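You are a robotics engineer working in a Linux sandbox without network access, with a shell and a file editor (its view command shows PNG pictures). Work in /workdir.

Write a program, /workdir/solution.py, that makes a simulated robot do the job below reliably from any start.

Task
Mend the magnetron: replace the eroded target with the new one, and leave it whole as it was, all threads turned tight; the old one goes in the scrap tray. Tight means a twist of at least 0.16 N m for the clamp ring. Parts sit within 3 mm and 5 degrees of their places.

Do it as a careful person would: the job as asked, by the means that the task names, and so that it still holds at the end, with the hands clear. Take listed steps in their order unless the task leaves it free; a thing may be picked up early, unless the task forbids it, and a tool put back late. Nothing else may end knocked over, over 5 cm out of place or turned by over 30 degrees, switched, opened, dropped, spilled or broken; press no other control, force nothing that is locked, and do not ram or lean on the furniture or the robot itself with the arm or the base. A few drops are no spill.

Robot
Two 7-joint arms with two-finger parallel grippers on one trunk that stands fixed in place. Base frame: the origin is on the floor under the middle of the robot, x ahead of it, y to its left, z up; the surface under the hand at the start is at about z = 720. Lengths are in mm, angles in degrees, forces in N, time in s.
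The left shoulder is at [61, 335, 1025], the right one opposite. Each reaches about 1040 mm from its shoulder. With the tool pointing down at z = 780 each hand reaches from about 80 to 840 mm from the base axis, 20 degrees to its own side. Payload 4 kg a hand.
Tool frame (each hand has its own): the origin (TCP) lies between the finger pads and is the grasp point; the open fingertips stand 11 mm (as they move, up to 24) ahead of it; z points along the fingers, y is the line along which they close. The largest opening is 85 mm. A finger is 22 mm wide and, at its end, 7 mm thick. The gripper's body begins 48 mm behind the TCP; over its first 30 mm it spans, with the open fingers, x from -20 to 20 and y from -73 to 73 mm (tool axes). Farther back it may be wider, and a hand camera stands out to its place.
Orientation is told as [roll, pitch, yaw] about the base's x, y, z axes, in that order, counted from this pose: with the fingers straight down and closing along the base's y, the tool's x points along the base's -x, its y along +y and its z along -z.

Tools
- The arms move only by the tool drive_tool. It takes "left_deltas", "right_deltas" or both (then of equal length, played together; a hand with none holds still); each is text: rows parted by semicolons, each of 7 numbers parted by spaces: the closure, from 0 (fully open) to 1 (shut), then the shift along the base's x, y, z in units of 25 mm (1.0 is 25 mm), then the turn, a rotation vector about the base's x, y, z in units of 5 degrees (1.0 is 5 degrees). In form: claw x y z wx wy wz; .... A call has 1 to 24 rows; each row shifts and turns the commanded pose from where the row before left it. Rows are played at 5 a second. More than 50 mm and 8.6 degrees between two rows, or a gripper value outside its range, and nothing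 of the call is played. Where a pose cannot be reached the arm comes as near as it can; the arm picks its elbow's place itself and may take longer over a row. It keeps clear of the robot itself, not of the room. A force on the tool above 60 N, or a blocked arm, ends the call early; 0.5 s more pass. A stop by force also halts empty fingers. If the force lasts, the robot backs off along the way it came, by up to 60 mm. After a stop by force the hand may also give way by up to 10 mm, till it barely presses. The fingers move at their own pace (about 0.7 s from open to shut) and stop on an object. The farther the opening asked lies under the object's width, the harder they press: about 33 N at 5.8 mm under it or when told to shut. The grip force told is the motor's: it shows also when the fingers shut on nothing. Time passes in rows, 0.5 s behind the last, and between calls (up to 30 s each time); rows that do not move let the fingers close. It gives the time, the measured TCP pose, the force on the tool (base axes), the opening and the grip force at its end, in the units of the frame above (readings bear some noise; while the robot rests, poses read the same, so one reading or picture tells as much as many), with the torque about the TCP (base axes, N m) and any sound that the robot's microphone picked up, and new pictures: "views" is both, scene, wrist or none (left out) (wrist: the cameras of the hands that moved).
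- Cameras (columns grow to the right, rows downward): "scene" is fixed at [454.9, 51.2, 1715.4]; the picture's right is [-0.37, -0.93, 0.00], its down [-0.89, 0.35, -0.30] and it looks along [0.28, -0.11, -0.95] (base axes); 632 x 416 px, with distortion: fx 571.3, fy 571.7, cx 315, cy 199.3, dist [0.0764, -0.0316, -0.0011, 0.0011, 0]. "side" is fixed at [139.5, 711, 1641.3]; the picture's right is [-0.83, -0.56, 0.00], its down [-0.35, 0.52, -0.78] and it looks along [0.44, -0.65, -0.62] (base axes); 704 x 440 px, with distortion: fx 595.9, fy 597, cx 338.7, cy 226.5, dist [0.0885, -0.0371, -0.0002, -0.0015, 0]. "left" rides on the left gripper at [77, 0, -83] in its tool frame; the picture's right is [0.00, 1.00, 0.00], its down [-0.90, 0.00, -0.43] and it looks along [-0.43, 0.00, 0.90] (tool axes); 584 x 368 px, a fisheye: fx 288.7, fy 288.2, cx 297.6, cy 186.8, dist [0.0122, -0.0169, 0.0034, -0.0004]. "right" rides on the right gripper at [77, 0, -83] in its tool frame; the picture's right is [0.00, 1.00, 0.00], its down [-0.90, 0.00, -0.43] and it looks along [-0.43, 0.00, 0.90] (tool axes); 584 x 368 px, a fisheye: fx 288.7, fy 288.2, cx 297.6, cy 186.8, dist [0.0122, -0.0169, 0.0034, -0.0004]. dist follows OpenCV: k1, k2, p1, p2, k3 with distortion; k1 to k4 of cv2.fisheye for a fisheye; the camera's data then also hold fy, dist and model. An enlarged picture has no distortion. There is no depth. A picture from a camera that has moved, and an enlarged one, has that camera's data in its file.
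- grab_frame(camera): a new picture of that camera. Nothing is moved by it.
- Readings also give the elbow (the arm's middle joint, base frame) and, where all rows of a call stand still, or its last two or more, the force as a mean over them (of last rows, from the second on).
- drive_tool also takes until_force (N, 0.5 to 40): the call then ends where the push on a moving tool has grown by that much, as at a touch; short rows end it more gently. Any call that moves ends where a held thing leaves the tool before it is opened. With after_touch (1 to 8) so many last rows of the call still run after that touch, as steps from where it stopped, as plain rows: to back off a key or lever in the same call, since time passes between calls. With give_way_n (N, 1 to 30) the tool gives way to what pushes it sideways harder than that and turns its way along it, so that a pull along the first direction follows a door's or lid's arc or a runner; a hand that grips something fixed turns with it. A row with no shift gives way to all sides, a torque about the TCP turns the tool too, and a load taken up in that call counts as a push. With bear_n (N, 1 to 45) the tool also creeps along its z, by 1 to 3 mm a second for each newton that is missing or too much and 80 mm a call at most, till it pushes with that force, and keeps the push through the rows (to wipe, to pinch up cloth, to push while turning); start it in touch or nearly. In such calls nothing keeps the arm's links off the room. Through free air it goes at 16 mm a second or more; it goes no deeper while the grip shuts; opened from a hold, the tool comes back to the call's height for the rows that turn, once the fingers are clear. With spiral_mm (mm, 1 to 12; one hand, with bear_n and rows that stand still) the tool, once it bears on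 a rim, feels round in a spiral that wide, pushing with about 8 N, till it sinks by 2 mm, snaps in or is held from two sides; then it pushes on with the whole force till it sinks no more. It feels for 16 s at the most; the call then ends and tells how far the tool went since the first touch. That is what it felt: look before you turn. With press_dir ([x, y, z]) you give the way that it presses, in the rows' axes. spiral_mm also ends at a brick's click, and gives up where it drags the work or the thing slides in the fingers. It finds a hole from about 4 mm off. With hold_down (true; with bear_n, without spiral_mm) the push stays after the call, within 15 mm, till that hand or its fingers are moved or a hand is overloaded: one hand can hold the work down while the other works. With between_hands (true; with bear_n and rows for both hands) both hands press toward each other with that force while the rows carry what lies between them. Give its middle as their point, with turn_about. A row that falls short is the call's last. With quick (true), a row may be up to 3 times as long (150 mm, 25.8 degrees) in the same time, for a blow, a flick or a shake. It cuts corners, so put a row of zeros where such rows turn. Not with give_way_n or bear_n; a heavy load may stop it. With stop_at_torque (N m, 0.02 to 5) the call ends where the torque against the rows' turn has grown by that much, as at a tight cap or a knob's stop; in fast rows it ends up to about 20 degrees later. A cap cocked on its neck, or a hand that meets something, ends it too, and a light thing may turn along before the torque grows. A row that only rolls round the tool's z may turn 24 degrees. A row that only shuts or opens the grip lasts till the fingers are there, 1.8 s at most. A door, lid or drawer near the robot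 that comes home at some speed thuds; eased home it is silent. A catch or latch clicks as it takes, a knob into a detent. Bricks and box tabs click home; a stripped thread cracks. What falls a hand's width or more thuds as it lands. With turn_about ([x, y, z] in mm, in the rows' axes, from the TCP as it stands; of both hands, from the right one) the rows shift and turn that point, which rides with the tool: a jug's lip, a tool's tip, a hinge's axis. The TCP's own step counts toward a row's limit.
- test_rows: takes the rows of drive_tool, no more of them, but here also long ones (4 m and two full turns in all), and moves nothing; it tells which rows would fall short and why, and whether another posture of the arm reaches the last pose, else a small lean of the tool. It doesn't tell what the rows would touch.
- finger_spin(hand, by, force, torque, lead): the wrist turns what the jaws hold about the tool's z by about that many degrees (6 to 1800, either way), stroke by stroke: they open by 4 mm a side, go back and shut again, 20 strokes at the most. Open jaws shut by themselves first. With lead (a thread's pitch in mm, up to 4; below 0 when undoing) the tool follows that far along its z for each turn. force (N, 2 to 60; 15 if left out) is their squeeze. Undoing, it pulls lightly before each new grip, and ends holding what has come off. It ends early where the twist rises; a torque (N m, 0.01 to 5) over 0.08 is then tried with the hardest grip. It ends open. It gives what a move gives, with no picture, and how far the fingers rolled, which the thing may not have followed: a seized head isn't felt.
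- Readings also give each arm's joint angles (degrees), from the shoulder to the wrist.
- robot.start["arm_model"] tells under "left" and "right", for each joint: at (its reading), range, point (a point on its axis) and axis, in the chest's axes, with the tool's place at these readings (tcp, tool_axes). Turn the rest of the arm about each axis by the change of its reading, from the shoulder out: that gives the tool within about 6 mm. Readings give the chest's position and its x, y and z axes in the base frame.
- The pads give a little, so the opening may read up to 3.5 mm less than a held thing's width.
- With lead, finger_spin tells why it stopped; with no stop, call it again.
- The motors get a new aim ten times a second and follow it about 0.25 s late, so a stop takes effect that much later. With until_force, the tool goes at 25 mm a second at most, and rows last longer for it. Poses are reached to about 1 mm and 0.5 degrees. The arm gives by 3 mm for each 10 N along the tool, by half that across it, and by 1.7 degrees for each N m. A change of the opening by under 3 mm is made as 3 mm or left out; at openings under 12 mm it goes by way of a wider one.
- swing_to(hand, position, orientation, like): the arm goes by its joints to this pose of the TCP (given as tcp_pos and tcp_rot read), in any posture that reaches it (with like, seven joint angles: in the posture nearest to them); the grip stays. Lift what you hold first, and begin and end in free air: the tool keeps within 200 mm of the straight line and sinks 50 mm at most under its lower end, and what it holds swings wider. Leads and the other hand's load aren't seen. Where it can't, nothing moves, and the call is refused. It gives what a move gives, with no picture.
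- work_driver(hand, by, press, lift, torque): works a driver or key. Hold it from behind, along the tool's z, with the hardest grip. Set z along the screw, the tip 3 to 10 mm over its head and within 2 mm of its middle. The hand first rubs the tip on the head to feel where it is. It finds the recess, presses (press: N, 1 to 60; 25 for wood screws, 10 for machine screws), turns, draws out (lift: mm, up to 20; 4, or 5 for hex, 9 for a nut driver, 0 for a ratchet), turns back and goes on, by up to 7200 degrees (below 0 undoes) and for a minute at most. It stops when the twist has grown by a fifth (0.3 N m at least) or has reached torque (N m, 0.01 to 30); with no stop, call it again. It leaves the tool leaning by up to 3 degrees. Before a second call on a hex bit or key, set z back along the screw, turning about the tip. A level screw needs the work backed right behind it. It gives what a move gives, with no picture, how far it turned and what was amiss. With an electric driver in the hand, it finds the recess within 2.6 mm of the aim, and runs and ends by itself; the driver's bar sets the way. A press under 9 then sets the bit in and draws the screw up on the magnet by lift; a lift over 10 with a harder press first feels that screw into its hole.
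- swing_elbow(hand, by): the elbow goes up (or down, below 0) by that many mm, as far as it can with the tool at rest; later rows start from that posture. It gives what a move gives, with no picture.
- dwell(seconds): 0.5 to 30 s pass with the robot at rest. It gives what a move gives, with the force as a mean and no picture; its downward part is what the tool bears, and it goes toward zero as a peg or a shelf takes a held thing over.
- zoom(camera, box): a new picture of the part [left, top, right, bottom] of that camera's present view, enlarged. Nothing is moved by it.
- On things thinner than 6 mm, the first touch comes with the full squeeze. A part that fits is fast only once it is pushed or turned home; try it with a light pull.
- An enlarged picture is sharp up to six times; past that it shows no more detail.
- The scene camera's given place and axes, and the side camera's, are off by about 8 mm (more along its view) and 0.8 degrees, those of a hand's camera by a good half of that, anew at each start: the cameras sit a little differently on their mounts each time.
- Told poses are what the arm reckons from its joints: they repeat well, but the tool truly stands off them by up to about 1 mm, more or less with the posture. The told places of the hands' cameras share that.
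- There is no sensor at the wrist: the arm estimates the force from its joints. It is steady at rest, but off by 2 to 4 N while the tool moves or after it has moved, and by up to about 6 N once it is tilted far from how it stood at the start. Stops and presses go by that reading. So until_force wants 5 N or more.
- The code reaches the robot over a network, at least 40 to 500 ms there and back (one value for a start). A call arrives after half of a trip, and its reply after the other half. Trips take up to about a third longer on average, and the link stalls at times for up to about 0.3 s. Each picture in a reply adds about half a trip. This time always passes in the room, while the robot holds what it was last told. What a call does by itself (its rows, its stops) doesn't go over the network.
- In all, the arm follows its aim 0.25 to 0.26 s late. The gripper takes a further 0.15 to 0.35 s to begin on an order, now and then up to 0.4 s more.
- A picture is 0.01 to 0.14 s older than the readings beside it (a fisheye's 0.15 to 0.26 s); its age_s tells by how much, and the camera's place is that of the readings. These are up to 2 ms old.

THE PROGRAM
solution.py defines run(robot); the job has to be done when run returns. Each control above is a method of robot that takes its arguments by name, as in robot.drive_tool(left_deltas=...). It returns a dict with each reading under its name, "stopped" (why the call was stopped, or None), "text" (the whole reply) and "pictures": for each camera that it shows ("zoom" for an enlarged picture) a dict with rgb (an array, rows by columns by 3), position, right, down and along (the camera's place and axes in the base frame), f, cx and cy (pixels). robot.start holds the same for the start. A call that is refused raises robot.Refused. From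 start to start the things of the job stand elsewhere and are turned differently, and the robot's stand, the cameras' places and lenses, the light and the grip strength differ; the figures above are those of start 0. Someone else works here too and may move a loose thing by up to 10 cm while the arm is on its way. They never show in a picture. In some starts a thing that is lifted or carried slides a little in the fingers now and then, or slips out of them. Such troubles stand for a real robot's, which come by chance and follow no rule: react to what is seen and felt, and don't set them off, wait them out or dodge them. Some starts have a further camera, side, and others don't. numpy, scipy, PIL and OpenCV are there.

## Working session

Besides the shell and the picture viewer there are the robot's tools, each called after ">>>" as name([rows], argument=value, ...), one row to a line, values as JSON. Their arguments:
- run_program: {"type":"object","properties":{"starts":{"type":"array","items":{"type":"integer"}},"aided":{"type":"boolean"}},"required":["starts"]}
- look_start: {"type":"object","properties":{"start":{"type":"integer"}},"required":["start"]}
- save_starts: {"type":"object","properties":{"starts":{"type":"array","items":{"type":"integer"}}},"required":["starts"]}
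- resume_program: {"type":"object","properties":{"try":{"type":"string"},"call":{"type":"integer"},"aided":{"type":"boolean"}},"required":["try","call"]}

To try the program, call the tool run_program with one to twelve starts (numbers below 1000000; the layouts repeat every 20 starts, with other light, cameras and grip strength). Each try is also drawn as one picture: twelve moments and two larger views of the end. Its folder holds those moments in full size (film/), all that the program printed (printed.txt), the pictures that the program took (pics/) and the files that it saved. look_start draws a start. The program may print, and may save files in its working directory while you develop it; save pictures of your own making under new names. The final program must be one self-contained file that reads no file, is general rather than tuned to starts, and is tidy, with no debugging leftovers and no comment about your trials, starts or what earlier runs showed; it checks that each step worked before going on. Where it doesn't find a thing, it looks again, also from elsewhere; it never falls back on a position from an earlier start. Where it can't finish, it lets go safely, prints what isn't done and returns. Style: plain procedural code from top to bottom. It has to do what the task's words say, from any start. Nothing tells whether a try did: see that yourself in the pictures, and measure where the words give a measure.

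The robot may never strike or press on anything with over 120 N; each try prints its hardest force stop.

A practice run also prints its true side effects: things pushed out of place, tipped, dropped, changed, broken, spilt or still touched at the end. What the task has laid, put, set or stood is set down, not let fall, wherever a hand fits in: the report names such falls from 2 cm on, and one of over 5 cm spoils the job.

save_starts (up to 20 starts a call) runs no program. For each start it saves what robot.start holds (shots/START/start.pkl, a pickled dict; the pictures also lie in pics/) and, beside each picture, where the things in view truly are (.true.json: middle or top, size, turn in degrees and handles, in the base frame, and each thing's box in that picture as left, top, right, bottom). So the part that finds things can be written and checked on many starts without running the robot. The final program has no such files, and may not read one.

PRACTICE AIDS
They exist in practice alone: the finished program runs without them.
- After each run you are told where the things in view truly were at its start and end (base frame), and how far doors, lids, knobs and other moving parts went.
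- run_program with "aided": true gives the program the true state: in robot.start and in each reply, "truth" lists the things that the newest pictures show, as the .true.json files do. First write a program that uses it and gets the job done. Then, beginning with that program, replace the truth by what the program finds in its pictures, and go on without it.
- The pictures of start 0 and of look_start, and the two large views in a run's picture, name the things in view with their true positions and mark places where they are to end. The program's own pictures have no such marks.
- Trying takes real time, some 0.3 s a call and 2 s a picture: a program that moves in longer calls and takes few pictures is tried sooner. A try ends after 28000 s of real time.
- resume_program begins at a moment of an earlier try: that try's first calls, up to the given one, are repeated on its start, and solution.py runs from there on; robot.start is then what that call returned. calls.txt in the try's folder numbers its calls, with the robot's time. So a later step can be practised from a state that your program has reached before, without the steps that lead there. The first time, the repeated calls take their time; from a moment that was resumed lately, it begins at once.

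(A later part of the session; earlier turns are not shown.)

View /workdir/pics/m1005.png

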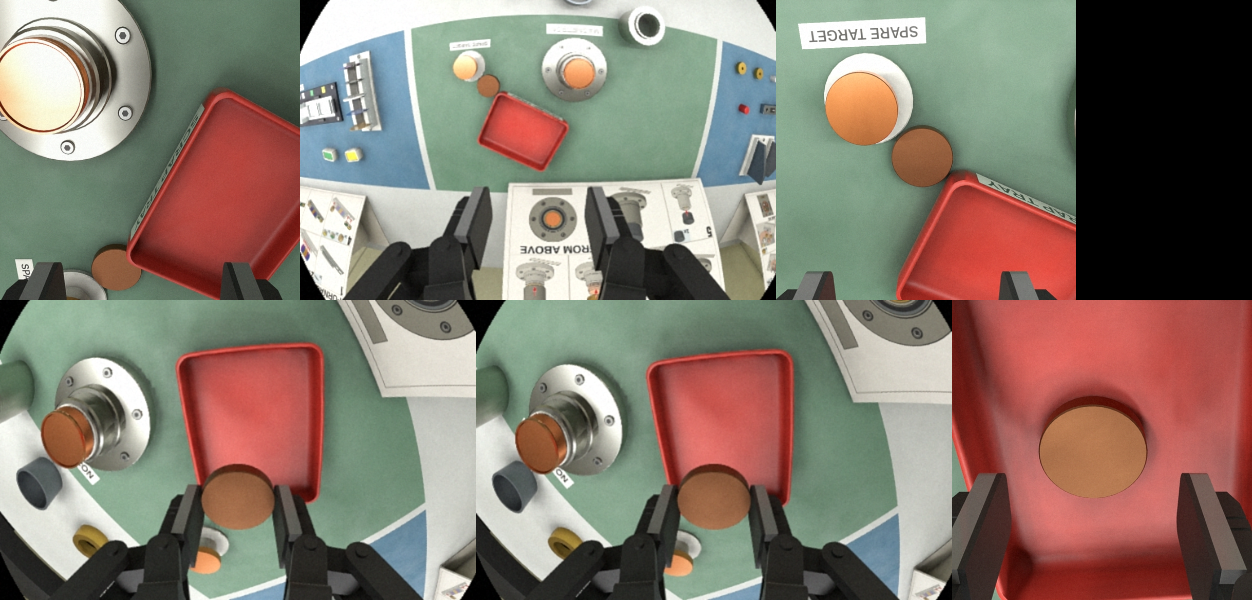

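>>> run_program(starts=[2012,2013,2014,2015,2016,2017,2018,2019,3025,4137,5249,6351])

```text
start 2012: the program ran to its end; ended at 575 s after 283 calls; force stops 0; side effects: none; picture: runs/030_start2012/film.png
truly, at the start (base frame, mm): target middle [540.0, -210.0, 748.0], turned -90.0 degrees; ground shield middle [550.0, -40.0, 775.0], turned -90.0 degrees; gun chimney middle [550.0, -40.0, 815.0], turned -90.0 degrees; clamp ring middle [550.0, -40.0, 784.0], turned -90.0 degrees; eroded target middle [550.0, -40.0, 786.0], turned -90.0 degrees; scrap top [477.0, 132.0, 724.0], turned -120.0 degrees; scrap tray middle [477.0, 132.0, 732.0], turned -120.0 degrees; coated wafer middle [505.0, -450.0, 755.0], turned 0.0 degrees; dummy wafer middle [535.0, -450.0, 755.0], turned 0.0 degrees; baffle disc middle [565.0, -450.0, 755.0], turned 0.0 degrees; thumb nut middle [505.0, 310.0, 726.0], turned -90.0 degrees; coated wafer middle [595.0, -450.0, 755.0], turned 0.0 degrees; coated wafer middle [625.0, -450.0, 755.0], turned 0.0 degrees; water cap middle [590.0, 340.0, 731.0], turned -90.0 degrees; thumb nut middle [505.0, 375.0, 726.0], turned -90.0 degrees
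truly, at the end (base frame, mm): target middle [550.0, -39.0, 786.0], turned -90.0 degrees; ground shield middle [551.0, -40.0, 775.0], turned -90.0 degrees; gun chimney middle [550.0, -40.0, 815.0], turned -90.0 degrees; clamp ring middle [550.0, -40.0, 784.0], turned -89.0 degrees; eroded target middle [477.0, 129.0, 728.0], turned -90.0 degrees; scrap top [477.0, 132.0, 724.0], turned -120.0 degrees; coated wafer middle [505.0, -450.0, 755.0], turned 0.0 degrees; dummy wafer middle [535.0, -450.0, 755.0], turned 0.0 degrees; baffle disc middle [565.0, -450.0, 755.0], turned 0.0 degrees; ceramic insulator middle [505.0, 445.0, 729.0], turned -90.0 degrees; thumb nut middle [505.0, 375.0, 726.0], turned -90.0 degrees; ceramic insulator middle [505.0, 505.0, 729.0], turned -90.0 degrees; coated wafer middle [595.0, -450.0, 755.0], turned 0.0 degrees; thumb nut middle [505.0, 310.0, 726.0], turned -90.0 degrees; coated wafer middle [625.0, -450.0, 755.0], turned 0.0 degrees; emitter block middle [580.0, 455.0, 727.0], turned -86.0 degrees
The magnetron has its new target and is whole again; the eroded one is in the scrap tray.

start 2013: the program ran to its end; ended at 515 s after 283 calls; force stops 0; side effects: none; picture: runs/030_start2013/film.png
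truly, at the start (base frame, mm): target middle [590.0, -110.0, 748.0], turned -90.0 degrees; ground shield middle [600.0, 60.0, 775.0], turned -90.0 degrees; gun chimney middle [600.0, 60.0, 815.0], turned -90.0 degrees; clamp ring middle [600.0, 60.0, 784.0], turned -90.0 degrees; eroded target middle [600.0, 60.0, 786.0], turned -90.0 degrees; scrap top [601.0, 276.0, 724.0], turned -126.0 degrees; scrap tray middle [601.0, 276.0, 732.0], turned -126.0 degrees; thumb nut middle [555.0, 410.0, 726.0], turned -90.0 degrees; water cap middle [640.0, 440.0, 731.0], turned -90.0 degrees; thumb nut middle [555.0, 475.0, 726.0], turned -90.0 degrees; coated wafer middle [555.0, -350.0, 755.0], turned 0.0 degrees; dummy wafer middle [585.0, -350.0, 755.0], turned 0.0 degrees; baffle disc middle [615.0, -350.0, 755.0], turned 0.0 degrees; coated wafer middle [645.0, -350.0, 755.0], turned 0.0 degrees; ceramic insulator middle [555.0, 545.0, 729.0], turned -90.0 degrees; coated wafer middle [675.0, -350.0, 755.0], turned 0.0 degrees
truly, at the end (base frame, mm): target middle [600.0, 60.0, 786.0], turned -90.0 degrees; ground shield middle [601.0, 60.0, 775.0], turned -90.0 degrees; gun chimney middle [600.0, 60.0, 815.0], turned -90.0 degrees; clamp ring middle [600.0, 60.0, 784.0], turned -88.0 degrees; eroded target middle [599.0, 274.0, 728.0], turned -85.0 degrees; scrap top [601.0, 276.0, 724.0], turned -126.0 degrees; coated wafer middle [555.0, -350.0, 755.0], turned 0.0 degrees; dummy wafer middle [585.0, -350.0, 755.0], turned 0.0 degrees; thumb nut middle [555.0, 410.0, 726.0], turned -90.0 degrees; thumb nut middle [555.0, 475.0, 726.0], turned -90.0 degrees; baffle disc middle [615.0, -350.0, 755.0], turned 0.0 degrees; ceramic insulator middle [555.0, 545.0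, 729.0], turned -90.0 degrees; coated wafer middle [645.0, -350.0, 755.0], turned 0.0 degrees; water cap middle [640.0, 440.0, 731.0], turned -90.0 degrees; ceramic insulator middle [555.0, 605.0, 729.0], turned -90.0 degrees; coated wafer middle [675.0, -350.0, 755.0], turned 0.0 degrees
The magnetron has its new target and is whole again; the eroded one is in the scrap tray.

start 2014: the program ran to its end; ended at 586 s after 283 calls; force stops 0; side effects: none; picture: runs/030_start2014/film.png
truly, at the start (base frame, mm): target middle [640.0, -160.0, 748.0], turned -90.0 degrees; ground shield middle [650.0, 10.0, 775.0], turned -90.0 degrees; gun chimney middle [650.0, 10.0, 815.0], turned -90.0 degrees; clamp ring middle [650.0, 10.0, 784.0], turned -90.0 degrees; eroded target middle [650.0, 10.0, 786.0], turned -90.0 degrees; scrap top [622.0, 181.0, 724.0], turned -87.0 degrees; scrap tray middle [622.0, 181.0, 732.0], turned -87.0 degrees; thumb nut middle [605.0, 360.0, 726.0], turned -90.0 degrees; thumb nut middle [605.0, 425.0, 726.0], turned -90.0 degrees; water cap middle [690.0, 390.0, 731.0], turned -90.0 degrees; ceramic insulator middle [605.0, 495.0, 729.0], turned -90.0 degrees
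truly, at the end (base frame, mm): target middle [650.0, 10.0, 786.0], turned -90.0 degrees; ground shield middle [651.0, 10.0, 775.0], turned -90.0 degrees; gun chimney middle [651.0, 10.0, 815.0], turned -90.0 degrees; clamp ring middle [650.0, 10.0, 784.0], turned -90.0 degrees; eroded target middle [622.0, 178.0, 728.0], turned -90.0 degrees; scrap top [622.0, 181.0, 724.0], turned -87.0 degrees; coated wafer middle [605.0, -400.0, 755.0], turned 0.0 degrees; dummy wafer middle [635.0, -400.0, 755.0], turned 0.0 degrees; thumb nut middle [605.0, 425.0, 726.0], turned -90.0 degrees; ceramic insulator middle [605.0, 495.0, 729.0], turned -90.0 degrees; thumb nut middle [605.0, 360.0, 726.0], turned -90.0 degrees; baffle disc middle [665.0, -400.0, 755.0], turned 0.0 degrees; ceramic insulator middle [605.0, 555.0, 729.0], turned -90.0 degrees; coated wafer middle [695.0, -400.0, 755.0], turned 0.0 degrees; water cap middle [690.0, 390.0, 731.0], turned -90.0 degrees; emitter block middle [680.0, 505.0, 727.0], turned -86.0 degrees
The magnetron has its new target and is whole again; the eroded one is in the scrap tray.

start 2015: the program ran to its end; ended at 569 s after 280 calls; force stops 0; side effects: none; picture: runs/030_start2015/film.png
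truly, at the start (base frame, mm): target middle [540.0, -110.0, 748.0], turned -90.0 degrees; ground shield middle [550.0, 60.0, 775.0], turned -90.0 degrees; gun chimney middle [550.0, 60.0, 815.0], turned -90.0 degrees; clamp ring middle [550.0, 60.0, 784.0], turned -90.0 degrees; eroded target middle [550.0, 60.0, 786.0], turned -90.0 degrees; scrap top [484.0, 263.0, 724.0], turned -106.0 degrees; coated wafer middle [505.0, -350.0, 755.0], turned 0.0 degrees; dummy wafer middle [535.0, -350.0, 755.0], turned 0.0 degrees; baffle disc middle [565.0, -350.0, 755.0], turned 0.0 degrees; coated wafer middle [595.0, -350.0, 755.0], turned 0.0 degrees; coated wafer middle [625.0, -350.0, 755.0], turned 0.0 degrees; scrap tray middle [484.0, 263.0, 732.0], turned -106.0 degrees; thumb nut middle [505.0, 410.0, 726.0], turned -90.0 degrees; water cap middle [590.0, 440.0, 731.0], turned -90.0 degrees; thumb nut middle [505.0, 475.0, 726.0], turned -90.0 degrees; sulfur crucible middle [700.0, -425.0, 731.0], turned -84.0 degrees
truly, at the end (base frame, mm): target middle [550.0, 60.0, 786.0], turned -90.0 degrees; ground shield middle [551.0, 60.0, 775.0], turned -90.0 degrees; gun chimney middle [551.0, 61.0, 815.0], turned -88.0 degrees; clamp ring middle [550.0, 60.0, 784.0], turned -92.0 degrees; eroded target middle [482.0, 257.0, 728.0], turned -89.0 degrees; scrap top [484.0, 263.0, 724.0], turned -106.0 degrees; coated wafer middle [505.0, -350.0, 755.0], turned 0.0 degrees; dummy wafer middle [535.0, -350.0, 755.0], turned 0.0 degrees; thumb nut middle [505.0, 410.0, 726.0], turned -90.0 degrees; thumb nut middle [505.0, 475.0, 726.0], turned -90.0 degrees; baffle disc middle [565.0, -350.0, 755.0], turned 0.0 degrees; coated wafer middle [595.0, -350.0,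 755.0], turned 0.0 degrees; ceramic insulator middle [505.0, 545.0, 729.0], turned -90.0 degrees; water cap middle [590.0, 440.0, 731.0], turned -90.0 degrees; coated wafer middle [625.0, -350.0, 755.0], turned 0.0 degrees; scrap tray middle [484.0, 263.0, 732.0], turned -106.0 degrees
The magnetron has its new target and is whole again; the eroded one is in the scrap tray.

start 2016: the program ran to its end; ended at 521 s after 282 calls; force stops 0; side effects: none; picture: runs/030_start2016/film.png
truly, at the start (base frame, mm): target middle [540.0, -60.0, 748.0], turned -90.0 degrees; ground shield middle [550.0, 110.0, 775.0], turned -90.0 degrees; gun chimney middle [550.0, 110.0, 815.0], turned -90.0 degrees; clamp ring middle [550.0, 110.0, 784.0], turned -90.0 degrees; eroded target middle [550.0, 110.0, 786.0], turned -90.0 degrees; scrap top [484.0, 339.0, 724.0], turned -93.0 degrees; scrap tray middle [484.0, 339.0, 732.0], turned -93.0 degrees; thumb nut middle [505.0, 460.0, 726.0], turned -90.0 degrees; water cap middle [590.0, 490.0, 731.0], turned -90.0 degrees; thumb nut middle [505.0, 525.0, 726.0], turned -90.0 degrees; coated wafer middle [505.0, -300.0, 755.0], turned 0.0 degrees; dummy wafer middle [535.0, -300.0, 755.0], turned 0.0 degrees; ceramic insulator middle [505.0, 595.0, 729.0], turned -90.0 degrees; baffle disc middle [565.0, -300.0, 755.0], turned 0.0 degrees
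truly, at the end (base frame, mm): target middle [550.0, 111.0, 786.0], turned -90.0 degrees; ground shield middle [551.0, 110.0, 775.0], turned -90.0 degrees; gun chimney middle [550.0, 110.0, 815.0], turned -90.0 degrees; clamp ring middle [550.0, 110.0, 784.0], turned -86.0 degrees; eroded target middle [483.0, 333.0, 728.0], turned -78.0 degrees; scrap top [484.0, 339.0, 724.0], turned -93.0 degrees; thumb nut middle [505.0, 460.0, 726.0], turned -90.0 degrees; coated wafer middle [505.0, -300.0, 755.0], turned 0.0 degrees; scrap tray middle [484.0, 339.0, 732.0], turned -93.0 degrees; dummy wafer middle [535.0, -300.0, 755.0], turned 0.0 degrees; thumb nut middle [505.0, 525.0, 726.0], turned -90.0 degrees; baffle disc middle [565.0, -300.0, 755.0], turned 0.0 degrees; water cap middle [590.0, 490.0, 731.0], turned -90.0 degrees; coated wafer middle [595.0, -300.0, 755.0], turned 0.0 degrees; ceramic insulator middle [505.0, 595.0, 729.0], turned -90.0 degrees; coated wafer middle [625.0, -300.0, 755.0], turned 0.0 degrees
The magnetron has its new target and is whole again; the eroded one is in the scrap tray.

start 2017: the program ran to its end; ended at 511 s after 279 calls; force stops 0; side effects: none; picture: runs/030_start2017/film.png
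truly, at the start (base frame, mm): target middle [540.0, -160.0, 748.0], turned -90.0 degrees; ground shield middle [550.0, 10.0, 775.0], turned -90.0 degrees; gun chimney middle [550.0, 10.0, 815.0], turned -90.0 degrees; clamp ring middle [550.0, 10.0, 784.0], turned -90.0 degrees; eroded target middle [550.0, 10.0, 786.0], turned -90.0 degrees; scrap top [576.0, 171.0, 724.0], turned -111.0 degrees; scrap tray middle [576.0, 171.0, 732.0], turned -111.0 degrees; thumb nut middle [505.0, 360.0, 726.0], turned -90.0 degrees; water cap middle [590.0, 390.0, 731.0], turned -90.0 degrees; thumb nut middle [505.0, 425.0, 726.0], turned -90.0 degrees; ceramic insulator middle [505.0, 495.0, 729.0], turned -90.0 degrees; coated wafer middle [505.0, -400.0, 755.0], turned 0.0 degrees; emitter block middle [580.0, 505.0, 727.0], turned -86.0 degrees; dummy wafer middle [535.0, -400.0, 755.0], turned 0.0 degrees; magnetron leaflet middle [789.0, 21.0, 853.0], turned -91.0 degrees; baffle disc middle [565.0, -400.0, 755.0], turned 0.0 degrees
truly, at the end (base frame, mm): target middle [551.0, 10.0, 786.0], turned -90.0 degrees; ground shield middle [551.0, 10.0, 775.0], turned -90.0 degrees; gun chimney middle [550.0, 10.0, 815.0], turned -90.0 degrees; clamp ring middle [550.0, 10.0, 784.0], turned -86.0 degrees; eroded target middle [575.0, 170.0, 728.0], turned -90.0 degrees; scrap top [576.0, 171.0, 724.0], turned -111.0 degrees; coated wafer middle [505.0, -400.0, 755.0], turned 0.0 degrees; dummy wafer middle [535.0, -400.0, 755.0], turned 0.0 degrees; baffle disc middle [565.0, -400.0, 755.0], turned 0.0 degrees; thumb nut middle [505.0, 425.0, 726.0], turned -90.0 degrees; ceramic insulator middle [505.0, 495.0, 729.0], turned -90.0 degrees; thumb nut middle [505.0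, 360.0, 726.0], turned -90.0 degrees; coated wafer middle [595.0, -400.0, 755.0], turned 0.0 degrees; ceramic insulator middle [505.0, 555.0, 729.0], turned -90.0 degrees; coated wafer middle [625.0, -400.0, 755.0], turned 0.0 degrees; water cap middle [590.0, 390.0, 731.0], turned -90.0 degrees
The magnetron has its new target and is whole again; the eroded one is in the scrap tray.

start 2018: the program ran to its end; ended at 597 s after 289 calls; force stops 0; side effects: none; picture: runs/030_start2018/film.png
truly, at the start (base frame, mm): target middle [540.0, -110.0, 748.0], turned -90.0 degrees; ground shield middle [550.0, 60.0, 775.0], turned -90.0 degrees; gun chimney middle [550.0, 60.0, 815.0], turned -90.0 degrees; clamp ring middle [550.0, 60.0, 784.0], turned -90.0 degrees; eroded target middle [550.0, 60.0, 786.0], turned -90.0 degrees; scrap top [418.0, 44.0, 724.0], turned -10.0 degrees; thumb nut middle [505.0, 410.0, 726.0], turned -90.0 degrees; water cap middle [590.0, 440.0, 731.0], turned -90.0 degrees; thumb nut middle [505.0, 475.0, 726.0], turned -90.0 degrees; scrap tray middle [418.0, 44.0, 732.0], turned -10.0 degrees; coated wafer middle [505.0, -350.0, 755.0], turned 0.0 degrees; ceramic insulator middle [505.0, 545.0, 729.0], turned -90.0 degrees; dummy wafer middle [535.0, -350.0, 755.0], turned 0.0 degrees; magnetron leaflet middle [801.0, 124.0, 853.0], turned -92.0 degrees; baffle disc middle [565.0, -350.0, 755.0], turned 0.0 degrees; emitter block middle [580.0, 555.0, 727.0], turned -86.0 degrees
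truly, at the end (base frame, mm): target middle [551.0, 60.0, 786.0], turned -90.0 degrees; ground shield middle [551.0, 59.0, 775.0], turned -90.0 degrees; gun chimney middle [551.0, 60.0, 815.0], turned -90.0 degrees; clamp ring middle [550.0, 60.0, 784.0], turned -90.0 degrees; eroded target middle [414.0, 43.0, 728.0], turned -93.0 degrees; scrap top [418.0, 44.0, 724.0], turned -10.0 degrees; coated wafer middle [505.0, -350.0, 755.0], turned 0.0 degrees; dummy wafer middle [535.0, -350.0, 755.0], turned 0.0 degrees; thumb nut middle [505.0, 410.0, 726.0], turned -90.0 degrees; thumb nut middle [505.0, 475.0, 726.0], turned -90.0 degrees; baffle disc middle [565.0, -350.0, 755.0], turned 0.0 degrees; ceramic insulator middle [505.0, 545.0, 729.0], turned -90.0 degrees; coated wafer middle [595.0, -350.0, 755.0], turned 0.0 degrees; water cap middle [590.0, 440.0, 731.0], turned -90.0 degrees; coated wafer middle [625.0, -350.0, 755.0], turned 0.0 degrees; ceramic insulator middle [505.0, 605.0, 729.0], turned -90.0 degrees
The magnetron has its new target and is whole again; the eroded one is in the scrap tray.

start 2019: the program ran to its end; ended at 533 s after 279 calls; force stops 0; side effects: none; picture: runs/030_start2019/film.png
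truly, at the start (base frame, mm): target middle [540.0, -160.0, 748.0], turned -90.0 degrees; ground shield middle [550.0, 10.0, 775.0], turned -90.0 degrees; gun chimney middle [550.0, 10.0, 815.0], turned -90.0 degrees; clamp ring middle [550.0, 10.0, 784.0], turned -90.0 degrees; eroded target middle [550.0, 10.0, 786.0], turned -90.0 degrees; scrap top [650.0, 168.0, 724.0], turned -102.0 degrees; thumb nut middle [505.0, 360.0, 726.0], turned -90.0 degrees; scrap tray middle [650.0, 168.0, 732.0], turned -102.0 degrees; water cap middle [590.0, 390.0, 731.0], turned -90.0 degrees; thumb nut middle [505.0, 425.0, 726.0], turned -90.0 degrees; coated wafer middle [505.0, -400.0, 755.0], turned 0.0 degrees; dummy wafer middle [535.0, -400.0, 755.0], turned 0.0 degrees; baffle disc middle [565.0, -400.0, 755.0], turned 0.0 degrees; coated wafer middle [595.0, -400.0, 755.0], turned 0.0 degrees; coated wafer middle [625.0, -400.0, 755.0], turned 0.0 degrees; ceramic insulator middle [505.0, 495.0, 729.0], turned -90.0 degrees
truly, at the end (base frame, mm): target middle [550.0, 10.0, 786.0], turned -90.0 degrees; ground shield middle [550.0, 9.0, 775.0], turned -90.0 degrees; gun chimney middle [550.0, 10.0, 815.0], turned -90.0 degrees; clamp ring middle [550.0, 10.0, 784.0], turned -92.0 degrees; eroded target middle [649.0, 165.0, 728.0], turned -90.0 degrees; scrap top [650.0, 168.0, 724.0], turned -102.0 degrees; coated wafer middle [505.0, -400.0, 755.0], turned 0.0 degrees; dummy wafer middle [535.0, -400.0, 755.0], turned 0.0 degrees; baffle disc middle [565.0, -400.0, 755.0], turned 0.0 degrees; thumb nut middle [505.0, 425.0, 726.0], turned -90.0 degrees; ceramic insulator middle [505.0, 495.0, 729.0], turned -90.0 degrees; thumb nut middle [505.0, 360.0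, 726.0], turned -90.0 degrees; coated wafer middle [595.0, -400.0, 755.0], turned 0.0 degrees; ceramic insulator middle [505.0, 555.0, 729.0], turned -90.0 degrees; coated wafer middle [625.0, -400.0, 755.0], turned 0.0 degrees; water cap middle [590.0, 390.0, 731.0], turned -90.0 degrees
The magnetron has its new target and is whole again; the eroded one is in the scrap tray.

start 3025: the program ran to its end; ended at 550 s after 279 calls; force stops 0; side effects: none; picture: runs/030_start3025/film.png
truly, at the start (base frame, mm): target middle [640.0, -260.0, 748.0], turned -90.0 degrees; ground shield middle [650.0, -90.0, 775.0], turned -90.0 degrees; gun chimney middle [650.0, -90.0, 815.0], turned -90.0 degrees; clamp ring middle [650.0, -90.0, 784.0], turned -90.0 degrees; eroded target middle [650.0, -90.0, 786.0], turned -90.0 degrees; scrap top [752.0, -174.0, 724.0], turned -118.0 degrees; coated wafer middle [605.0, -500.0, 755.0], turned 0.0 degrees; dummy wafer middle [635.0, -500.0, 755.0], turned 0.0 degrees; baffle disc middle [665.0, -500.0, 755.0], turned 0.0 degrees; coated wafer middle [695.0, -500.0, 755.0], turned 0.0 degrees; thumb nut middle [605.0, 260.0, 726.0], turned -90.0 degrees; coated wafer middle [725.0, -500.0, 755.0], turned 0.0 degrees; scrap tray middle [752.0, -174.0, 732.0], turned -118.0 degrees
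truly, at the end (base frame, mm): target middle [650.0, -90.0, 786.0], turned -90.0 degrees; ground shield middle [651.0, -90.0, 775.0], turned -90.0 degrees; gun chimney middle [650.0, -90.0, 815.0], turned -90.0 degrees; clamp ring middle [650.0, -90.0, 784.0], turned -91.0 degrees; eroded target middle [738.0, -175.0, 728.0], turned -90.0 degrees; scrap top [752.0, -174.0, 724.0], turned -118.0 degrees; coated wafer middle [605.0, -500.0, 755.0], turned 0.0 degrees; ceramic insulator middle [605.0, 455.0, 729.0], turned -90.0 degrees; dummy wafer middle [635.0, -500.0, 755.0], turned 0.0 degrees; ceramic insulator middle [605.0, 395.0, 729.0], turned -90.0 degrees; thumb nut middle [605.0, 325.0, 726.0], turned -90.0 degrees; baffle disc middle [665.0, -500.0, 755.0], turned 0.0 degrees; thumb nut middle [605.0, 260.0, 726.0], turned -90.0 degrees; coated wafer middle [695.0, -500.0, 755.0], turned 0.0 degrees; emitter block middle [680.0, 405.0, 727.0], turned -86.0 degrees; coated wafer middle [725.0, -500.0, 755.0], turned 0.0 degrees
The magnetron has its new target and is whole again; the eroded one is in the scrap tray.

start 4137: the program ran to its end; ended at 537 s after 278 calls; force stops 0; side effects: none; picture: runs/030_start4137/film.png
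truly, at the start (base frame, mm): target middle [540.0, -160.0, 748.0], turned -90.0 degrees; ground shield middle [550.0, 10.0, 775.0], turned -90.0 degrees; gun chimney middle [550.0, 10.0, 815.0], turned -90.0 degrees; clamp ring middle [550.0, 10.0, 784.0], turned -90.0 degrees; eroded target middle [550.0, 10.0, 786.0], turned -90.0 degrees; scrap top [576.0, 171.0, 724.0], turned -111.0 degrees; coated wafer middle [505.0, -400.0, 755.0], turned 0.0 degrees; dummy wafer middle [535.0, -400.0, 755.0], turned 0.0 degrees; baffle disc middle [565.0, -400.0, 755.0], turned 0.0 degrees; coated wafer middle [595.0, -400.0, 755.0], turned 0.0 degrees; coated wafer middle [625.0, -400.0, 755.0], turned 0.0 degrees; thumb nut middle [505.0, 360.0, 726.0], turned -90.0 degrees; scrap tray middle [576.0, 171.0, 732.0], turned -111.0 degrees; water cap middle [590.0, 390.0, 731.0], turned -90.0 degrees; thumb nut middle [505.0, 425.0, 726.0], turned -90.0 degrees; ceramic insulator middle [505.0, 495.0, 729.0], turned -90.0 degrees
truly, at the end (base frame, mm): target middle [550.0, 10.0, 786.0], turned -90.0 degrees; ground shield middle [550.0, 10.0, 775.0], turned -90.0 degrees; gun chimney middle [550.0, 9.0, 815.0], turned -90.0 degrees; clamp ring middle [550.0, 10.0, 784.0], turned -89.0 degrees; eroded target middle [578.0, 170.0, 728.0], turned -90.0 degrees; scrap top [576.0, 171.0, 724.0], turned -111.0 degrees; coated wafer middle [505.0, -400.0, 755.0], turned 0.0 degrees; dummy wafer middle [535.0, -400.0, 755.0], turned 0.0 degrees; baffle disc middle [565.0, -400.0, 755.0], turned 0.0 degrees; thumb nut middle [505.0, 425.0, 726.0], turned -90.0 degrees; ceramic insulator middle [505.0, 495.0, 729.0], turned -90.0 degrees; thumb nut middle [505.0, 360.0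, 726.0], turned -90.0 degrees; coated wafer middle [595.0, -400.0, 755.0], turned 0.0 degrees; ceramic insulator middle [505.0, 555.0, 729.0], turned -90.0 degrees; coated wafer middle [625.0, -400.0, 755.0], turned 0.0 degrees; water cap middle [590.0, 390.0, 731.0], turned -90.0 degrees
The magnetron has its new target and is whole again; the eroded one is in the scrap tray.

start 5249: the program ran to its end; ended at 773 s after 376 calls; force stops 0; side effects: none; picture: runs/030_start5249/film.png
truly, at the start (base frame, mm): target middle [590.0, -110.0, 748.0], turned -90.0 degrees; ground shield middle [600.0, 60.0, 775.0], turned -90.0 degrees; gun chimney middle [600.0, 60.0, 815.0], turned -90.0 degrees; clamp ring middle [600.0, 60.0, 784.0], turned -90.0 degrees; eroded target middle [600.0, 60.0, 786.0], turned -90.0 degrees; scrap top [588.0, 214.0, 724.0], turned -119.0 degrees; coated wafer middle [555.0, -350.0, 755.0], turned 0.0 degrees; dummy wafer middle [585.0, -350.0, 755.0], turned 0.0 degrees; scrap tray middle [588.0, 214.0, 732.0], turned -119.0 degrees; baffle disc middle [615.0, -350.0, 755.0], turned 0.0 degrees; thumb nut middle [555.0, 410.0, 726.0], turned -90.0 degrees; coated wafer middle [645.0, -350.0, 755.0], turned 0.0 degrees
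truly, at the end (base frame, mm): target middle [600.0, 60.0, 786.0], turned -90.0 degrees; ground shield middle [600.0, 60.0, 775.0], turned -84.0 degrees; gun chimney middle [601.0, 60.0, 815.0], turned -91.0 degrees; clamp ring middle [600.0, 60.0, 784.0], turned -122.0 degrees; eroded target middle [585.0, 212.0, 728.0], turned -90.0 degrees; scrap top [588.0, 214.0, 724.0], turned -119.0 degrees; coated wafer middle [555.0, -350.0, 755.0], turned 0.0 degrees; dummy wafer middle [585.0, -350.0, 755.0], turned 0.0 degrees; thumb nut middle [555.0, 410.0, 726.0], turned -90.0 degrees; thumb nut middle [555.0, 475.0, 726.0], turned -90.0 degrees; baffle disc middle [615.0, -350.0, 755.0], turned 0.0 degrees; ceramic insulator middle [555.0, 545.0, 729.0], turned -90.0 degrees; coated wafer middle [645.0, -350.0, 755.0], turned 0.0 degrees; water cap middle [640.0, 440.0, 731.0], turned -90.0 degrees; ceramic insulator middle [555.0, 605.0, 729.0], turned -90.0 degrees; coated wafer middle [675.0, -350.0, 755.0], turned 0.0 degrees
The magnetron has its new target and is whole again; the eroded one is in the scrap tray.

start 6351: the program ran to its end; ended at 541 s after 298 calls; force stops 0; side effects: none; picture: runs/030_start6351/film.png
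truly, at the start (base frame, mm): target middle [640.0, -260.0, 748.0], turned -90.0 degrees; ground shield middle [650.0, -90.0, 775.0], turned -90.0 degrees; gun chimney middle [650.0, -90.0, 815.0], turned -90.0 degrees; clamp ring middle [650.0, -90.0, 784.0], turned -90.0 degrees; eroded target middle [650.0, -90.0, 786.0], turned -90.0 degrees; scrap top [664.0, 78.0, 724.0], turned -83.0 degrees; coated wafer middle [605.0, -500.0, 755.0], turned 0.0 degrees; dummy wafer middle [635.0, -500.0, 755.0], turned 0.0 degrees; scrap tray middle [664.0, 78.0, 732.0], turned -83.0 degrees; thumb nut middle [605.0, 260.0, 726.0], turned -90.0 degrees; baffle disc middle [665.0, -500.0, 755.0], turned 0.0 degrees; coated wafer middle [695.0, -500.0, 755.0], turned 0.0 degrees; thumb nut middle [605.0, 325.0, 726.0], turned -90.0 degrees; coated wafer middle [725.0, -500.0, 755.0], turned 0.0 degrees
truly, at the end (base frame, mm): target middle [650.0, -90.0, 786.0], turned -90.0 degrees; ground shield middle [650.0, -90.0, 775.0], turned -90.0 degrees; gun chimney middle [650.0, -90.0, 815.0], turned -90.0 degrees; clamp ring middle [650.0, -90.0, 784.0], turned -88.0 degrees; eroded target middle [663.0, 75.0, 728.0], turned -90.0 degrees; scrap top [664.0, 78.0, 724.0], turned -83.0 degrees; coated wafer middle [605.0, -500.0, 755.0], turned 0.0 degrees; ceramic insulator middle [605.0, 455.0, 729.0], turned -90.0 degrees; dummy wafer middle [635.0, -500.0, 755.0], turned 0.0 degrees; ceramic insulator middle [605.0, 395.0, 729.0], turned -90.0 degrees; thumb nut middle [605.0, 325.0, 726.0], turned -90.0 degrees; baffle disc middle [665.0, -500.0, 755.0], turned 0.0 degrees; thumb nut middle [605.0, 260.0, 726.0], turned -90.0 degrees; coated wafer middle [695.0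, -500.0, 755.0], turned 0.0 degrees; emitter block middle [680.0, 405.0, 727.0], turned -86.0 degrees; coated wafer middle [725.0, -500.0, 755.0], turned 0.0 degrees
The magnetron has its new target and is whole again; the eroded one is in the scrap tray.
```

```bash
cd /workdir && md5sum solution.py dev/main.py runs/030_start5249/solution.py && for s in 030_start5249 030_start2018 030_start6351 029_start1006 029_start1011; do echo "== $s spins: $(grep finger_spin runs/$s/calls.txt | awk '{printf "%s ", $2}') wide views: $(grep grab_frame runs/$s/calls.txt | awk '{printf "%s ", $2}')"; echo -n " 2s-dwells: "; awk '$4=="dwell" && $2-p>2.3 && $2-p<2.9 {printf "%s:%s ", $1,$2} {p=$2}' runs/$s/calls.txt; echo; done; ls runs/030_start5249/pics | grep png | tr '\n' ' '
```

```text
95e91aebd3410773af720cc4fe821777  solution.py
95e91aebd3410773af720cc4fe821777  dev/main.py
95e91aebd3410773af720cc4fe821777  runs/030_start5249/solution.py
== 030_start5249 spins: 672.8 686.2  wide views: 23.2 90.0 93.0 339.6 355.3 436.9 
 2s-dwells: 86:160.3 
== 030_start2018 spins: 497.3 511.2  wide views: 19.2 85.5 92.0 97.0 327.1 342.4 
 2s-dwells: 52:99.8 
== 030_start6351 spins: 448.4 460.9  wide views: 14.2 70.6 72.8 296.2 309.3 
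 2s-dwells: 46:75.6 
== 029_start1006 spins: 458.1 472.4  wide views: 16.9 79.4 82.1 292.4 307.2 503.0 
 2s-dwells: 47:84.8 
== 029_start1011 spins: 493.0 506.6  wide views: 14.1 78.1 80.8 324.8 339.8 
 2s-dwells: 46:83.6 
000_left.png 000_right.png 000_scene.png 000_side.png 011_left.png 013_zoom.png 018_zoom.png 022_zoom.png 026_zoom.png 029_zoom.png 039_zoom.png 042_zoom.png 046_zoom.png 050_zoom.png 055_right.png 059_right.png 061_zoom.png 066_zoom.png 070_zoom.png 074_zoom.png 093_zoom.png 099_zoom.png 114_zoom.png 117_zoom.png 135_zoom.png 141_zoom.png 184_zoom.png 191_zoom.png 201_left.png 209_zoom.png 211_left.png 217_zoom.png 227_zoom.png 236_zoom.png 242_zoom.png 255_zoom.png 258_zoom.png 261_left.png 263_zoom.png 268_zoom.png 271_zoom.png 287_zoom.png 290_zoom.png 309_zoom.png 312_zoom.png 330_zoom.png 340_zoom.png 349_zoom.png 377_zoom.png 382_zoom.png 391_zoom.png 401_zoom.png 406_zoom.png 415_zoom.png 425_zoom.png 
```

View /workdir/runs/030_start5249/film.png

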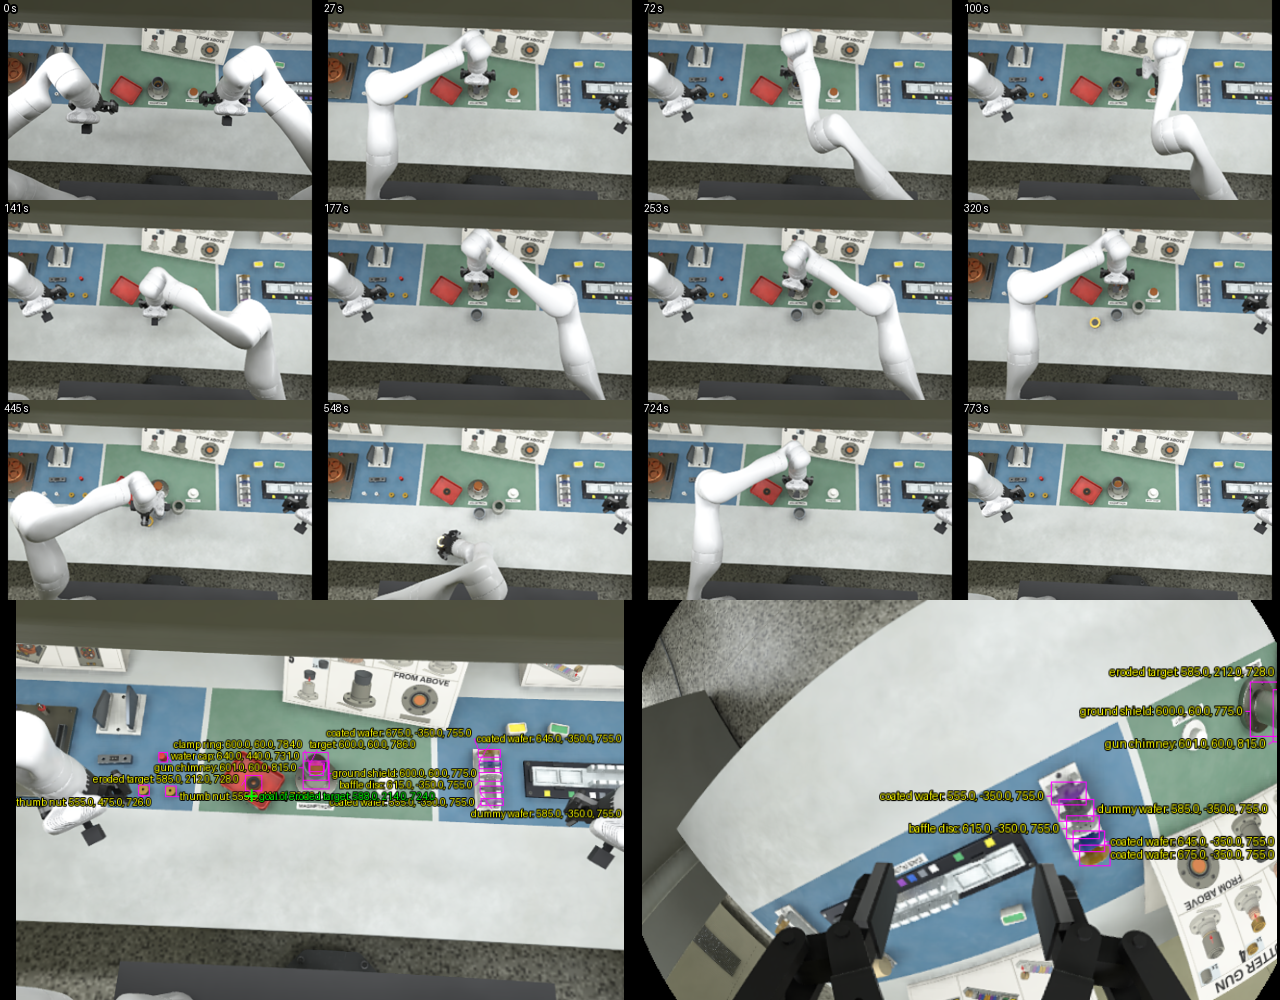

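```bash
cd /workdir && python3 - <<'E'
import cv2,numpy as np
L=[('030_start5249',n) for n in ('099','114','117','242','255','258','268','271','287','309')]+[('029_start1006',n) for n in ('279','282','285','290','298')]
ims=[]
for r,n in L:
    im=cv2.resize(cv2.imread('runs/%s/pics/%s_zoom.png'%(r,n)),(240,240)); cv2.putText(im,r[-4:]+' '+n,(4,16),0,0.55,(0,0,255),2); ims.append(im)
cv2.imwrite('pics/m5249.png',np.vstack([np.hstack(ims[i:i+5]) for i in (0,5,10)]))
E
awk '$1>=78 && $1<=90 || $1>=196 && $1<=216' runs/030_start5249/calls.txt | awk '{printf "%s:%s:%s ", $1,$2,substr($4,1,5)}'; echo; awk '$1>=138 && $1<=170' runs/030_start6351/calls.txt | awk '{printf "%s:%s:%s ", $1,$2,substr($4,1,5)}'
```

```text
78:145.3:dwell 79:145.6:zoom 80:147.3:drive 81:148.2:drive 82:149.5:dwell 83:152.8:drive 84:154.9:drive 85:157.5:drive 86:160.3:dwell 87:162.3:drive 88:164.2:drive 89:167.6:drive 90:168.9:dwell 196:390.9:drive 197:391.9:drive 198:393.1:dwell 199:393.4:zoom 200:394.9:drive 201:397.4:drive 202:399.8:drive 203:401.0:dwell 204:401.3:zoom 205:403.0:drive 206:404.0:drive 207:405.3:dwell 208:408.6:drive 209:410.6:drive 210:413.7:drive 211:416.6:dwell 212:418.1:drive 213:419.7:drive 214:422.9:drive 215:424.2:dwell 216:424.6:zoom 
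138:244.2:drive 139:245.2:dwell 140:245.3:zoom 141:246.4:drive 142:247.1:drive 143:248.2:dwell 144:251.2:drive 145:252.8:drive 146:254.2:drive 147:257.8:drive 148:258.8:dwell 149:263.0:drive 150:265.1:drive 151:266.3:drive 152:267.8:drive 153:269.3:drive 154:273.0:drive 155:276.4:drive 156:277.9:drive 157:279.0:dwell 158:279.1:zoom 159:280.6:drive 160:281.3:drive 161:282.4:dwell 162:285.4:drive 163:287.2:drive 164:291.0:drive 165:295.1:drive 166:296.1:dwell 167:296.2:grab_ 168:297.4:dwell 169:301.4:drive 170:303.6:drive 
```

View /workdir/pics/m5249.png

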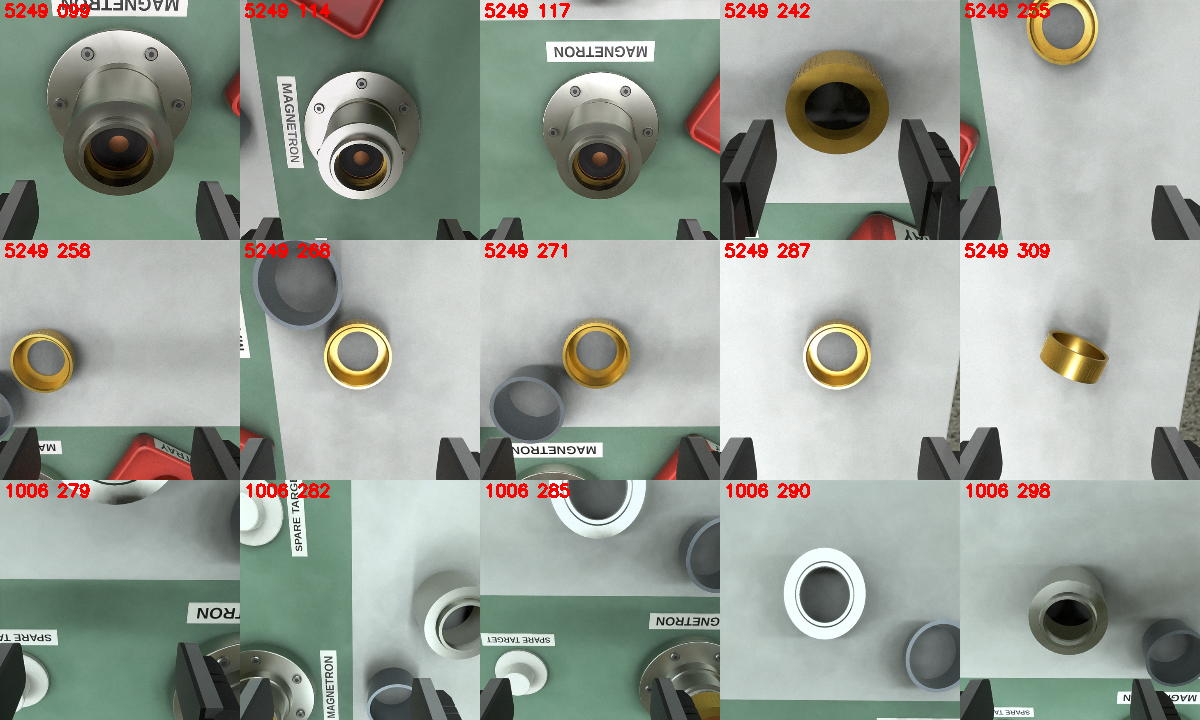

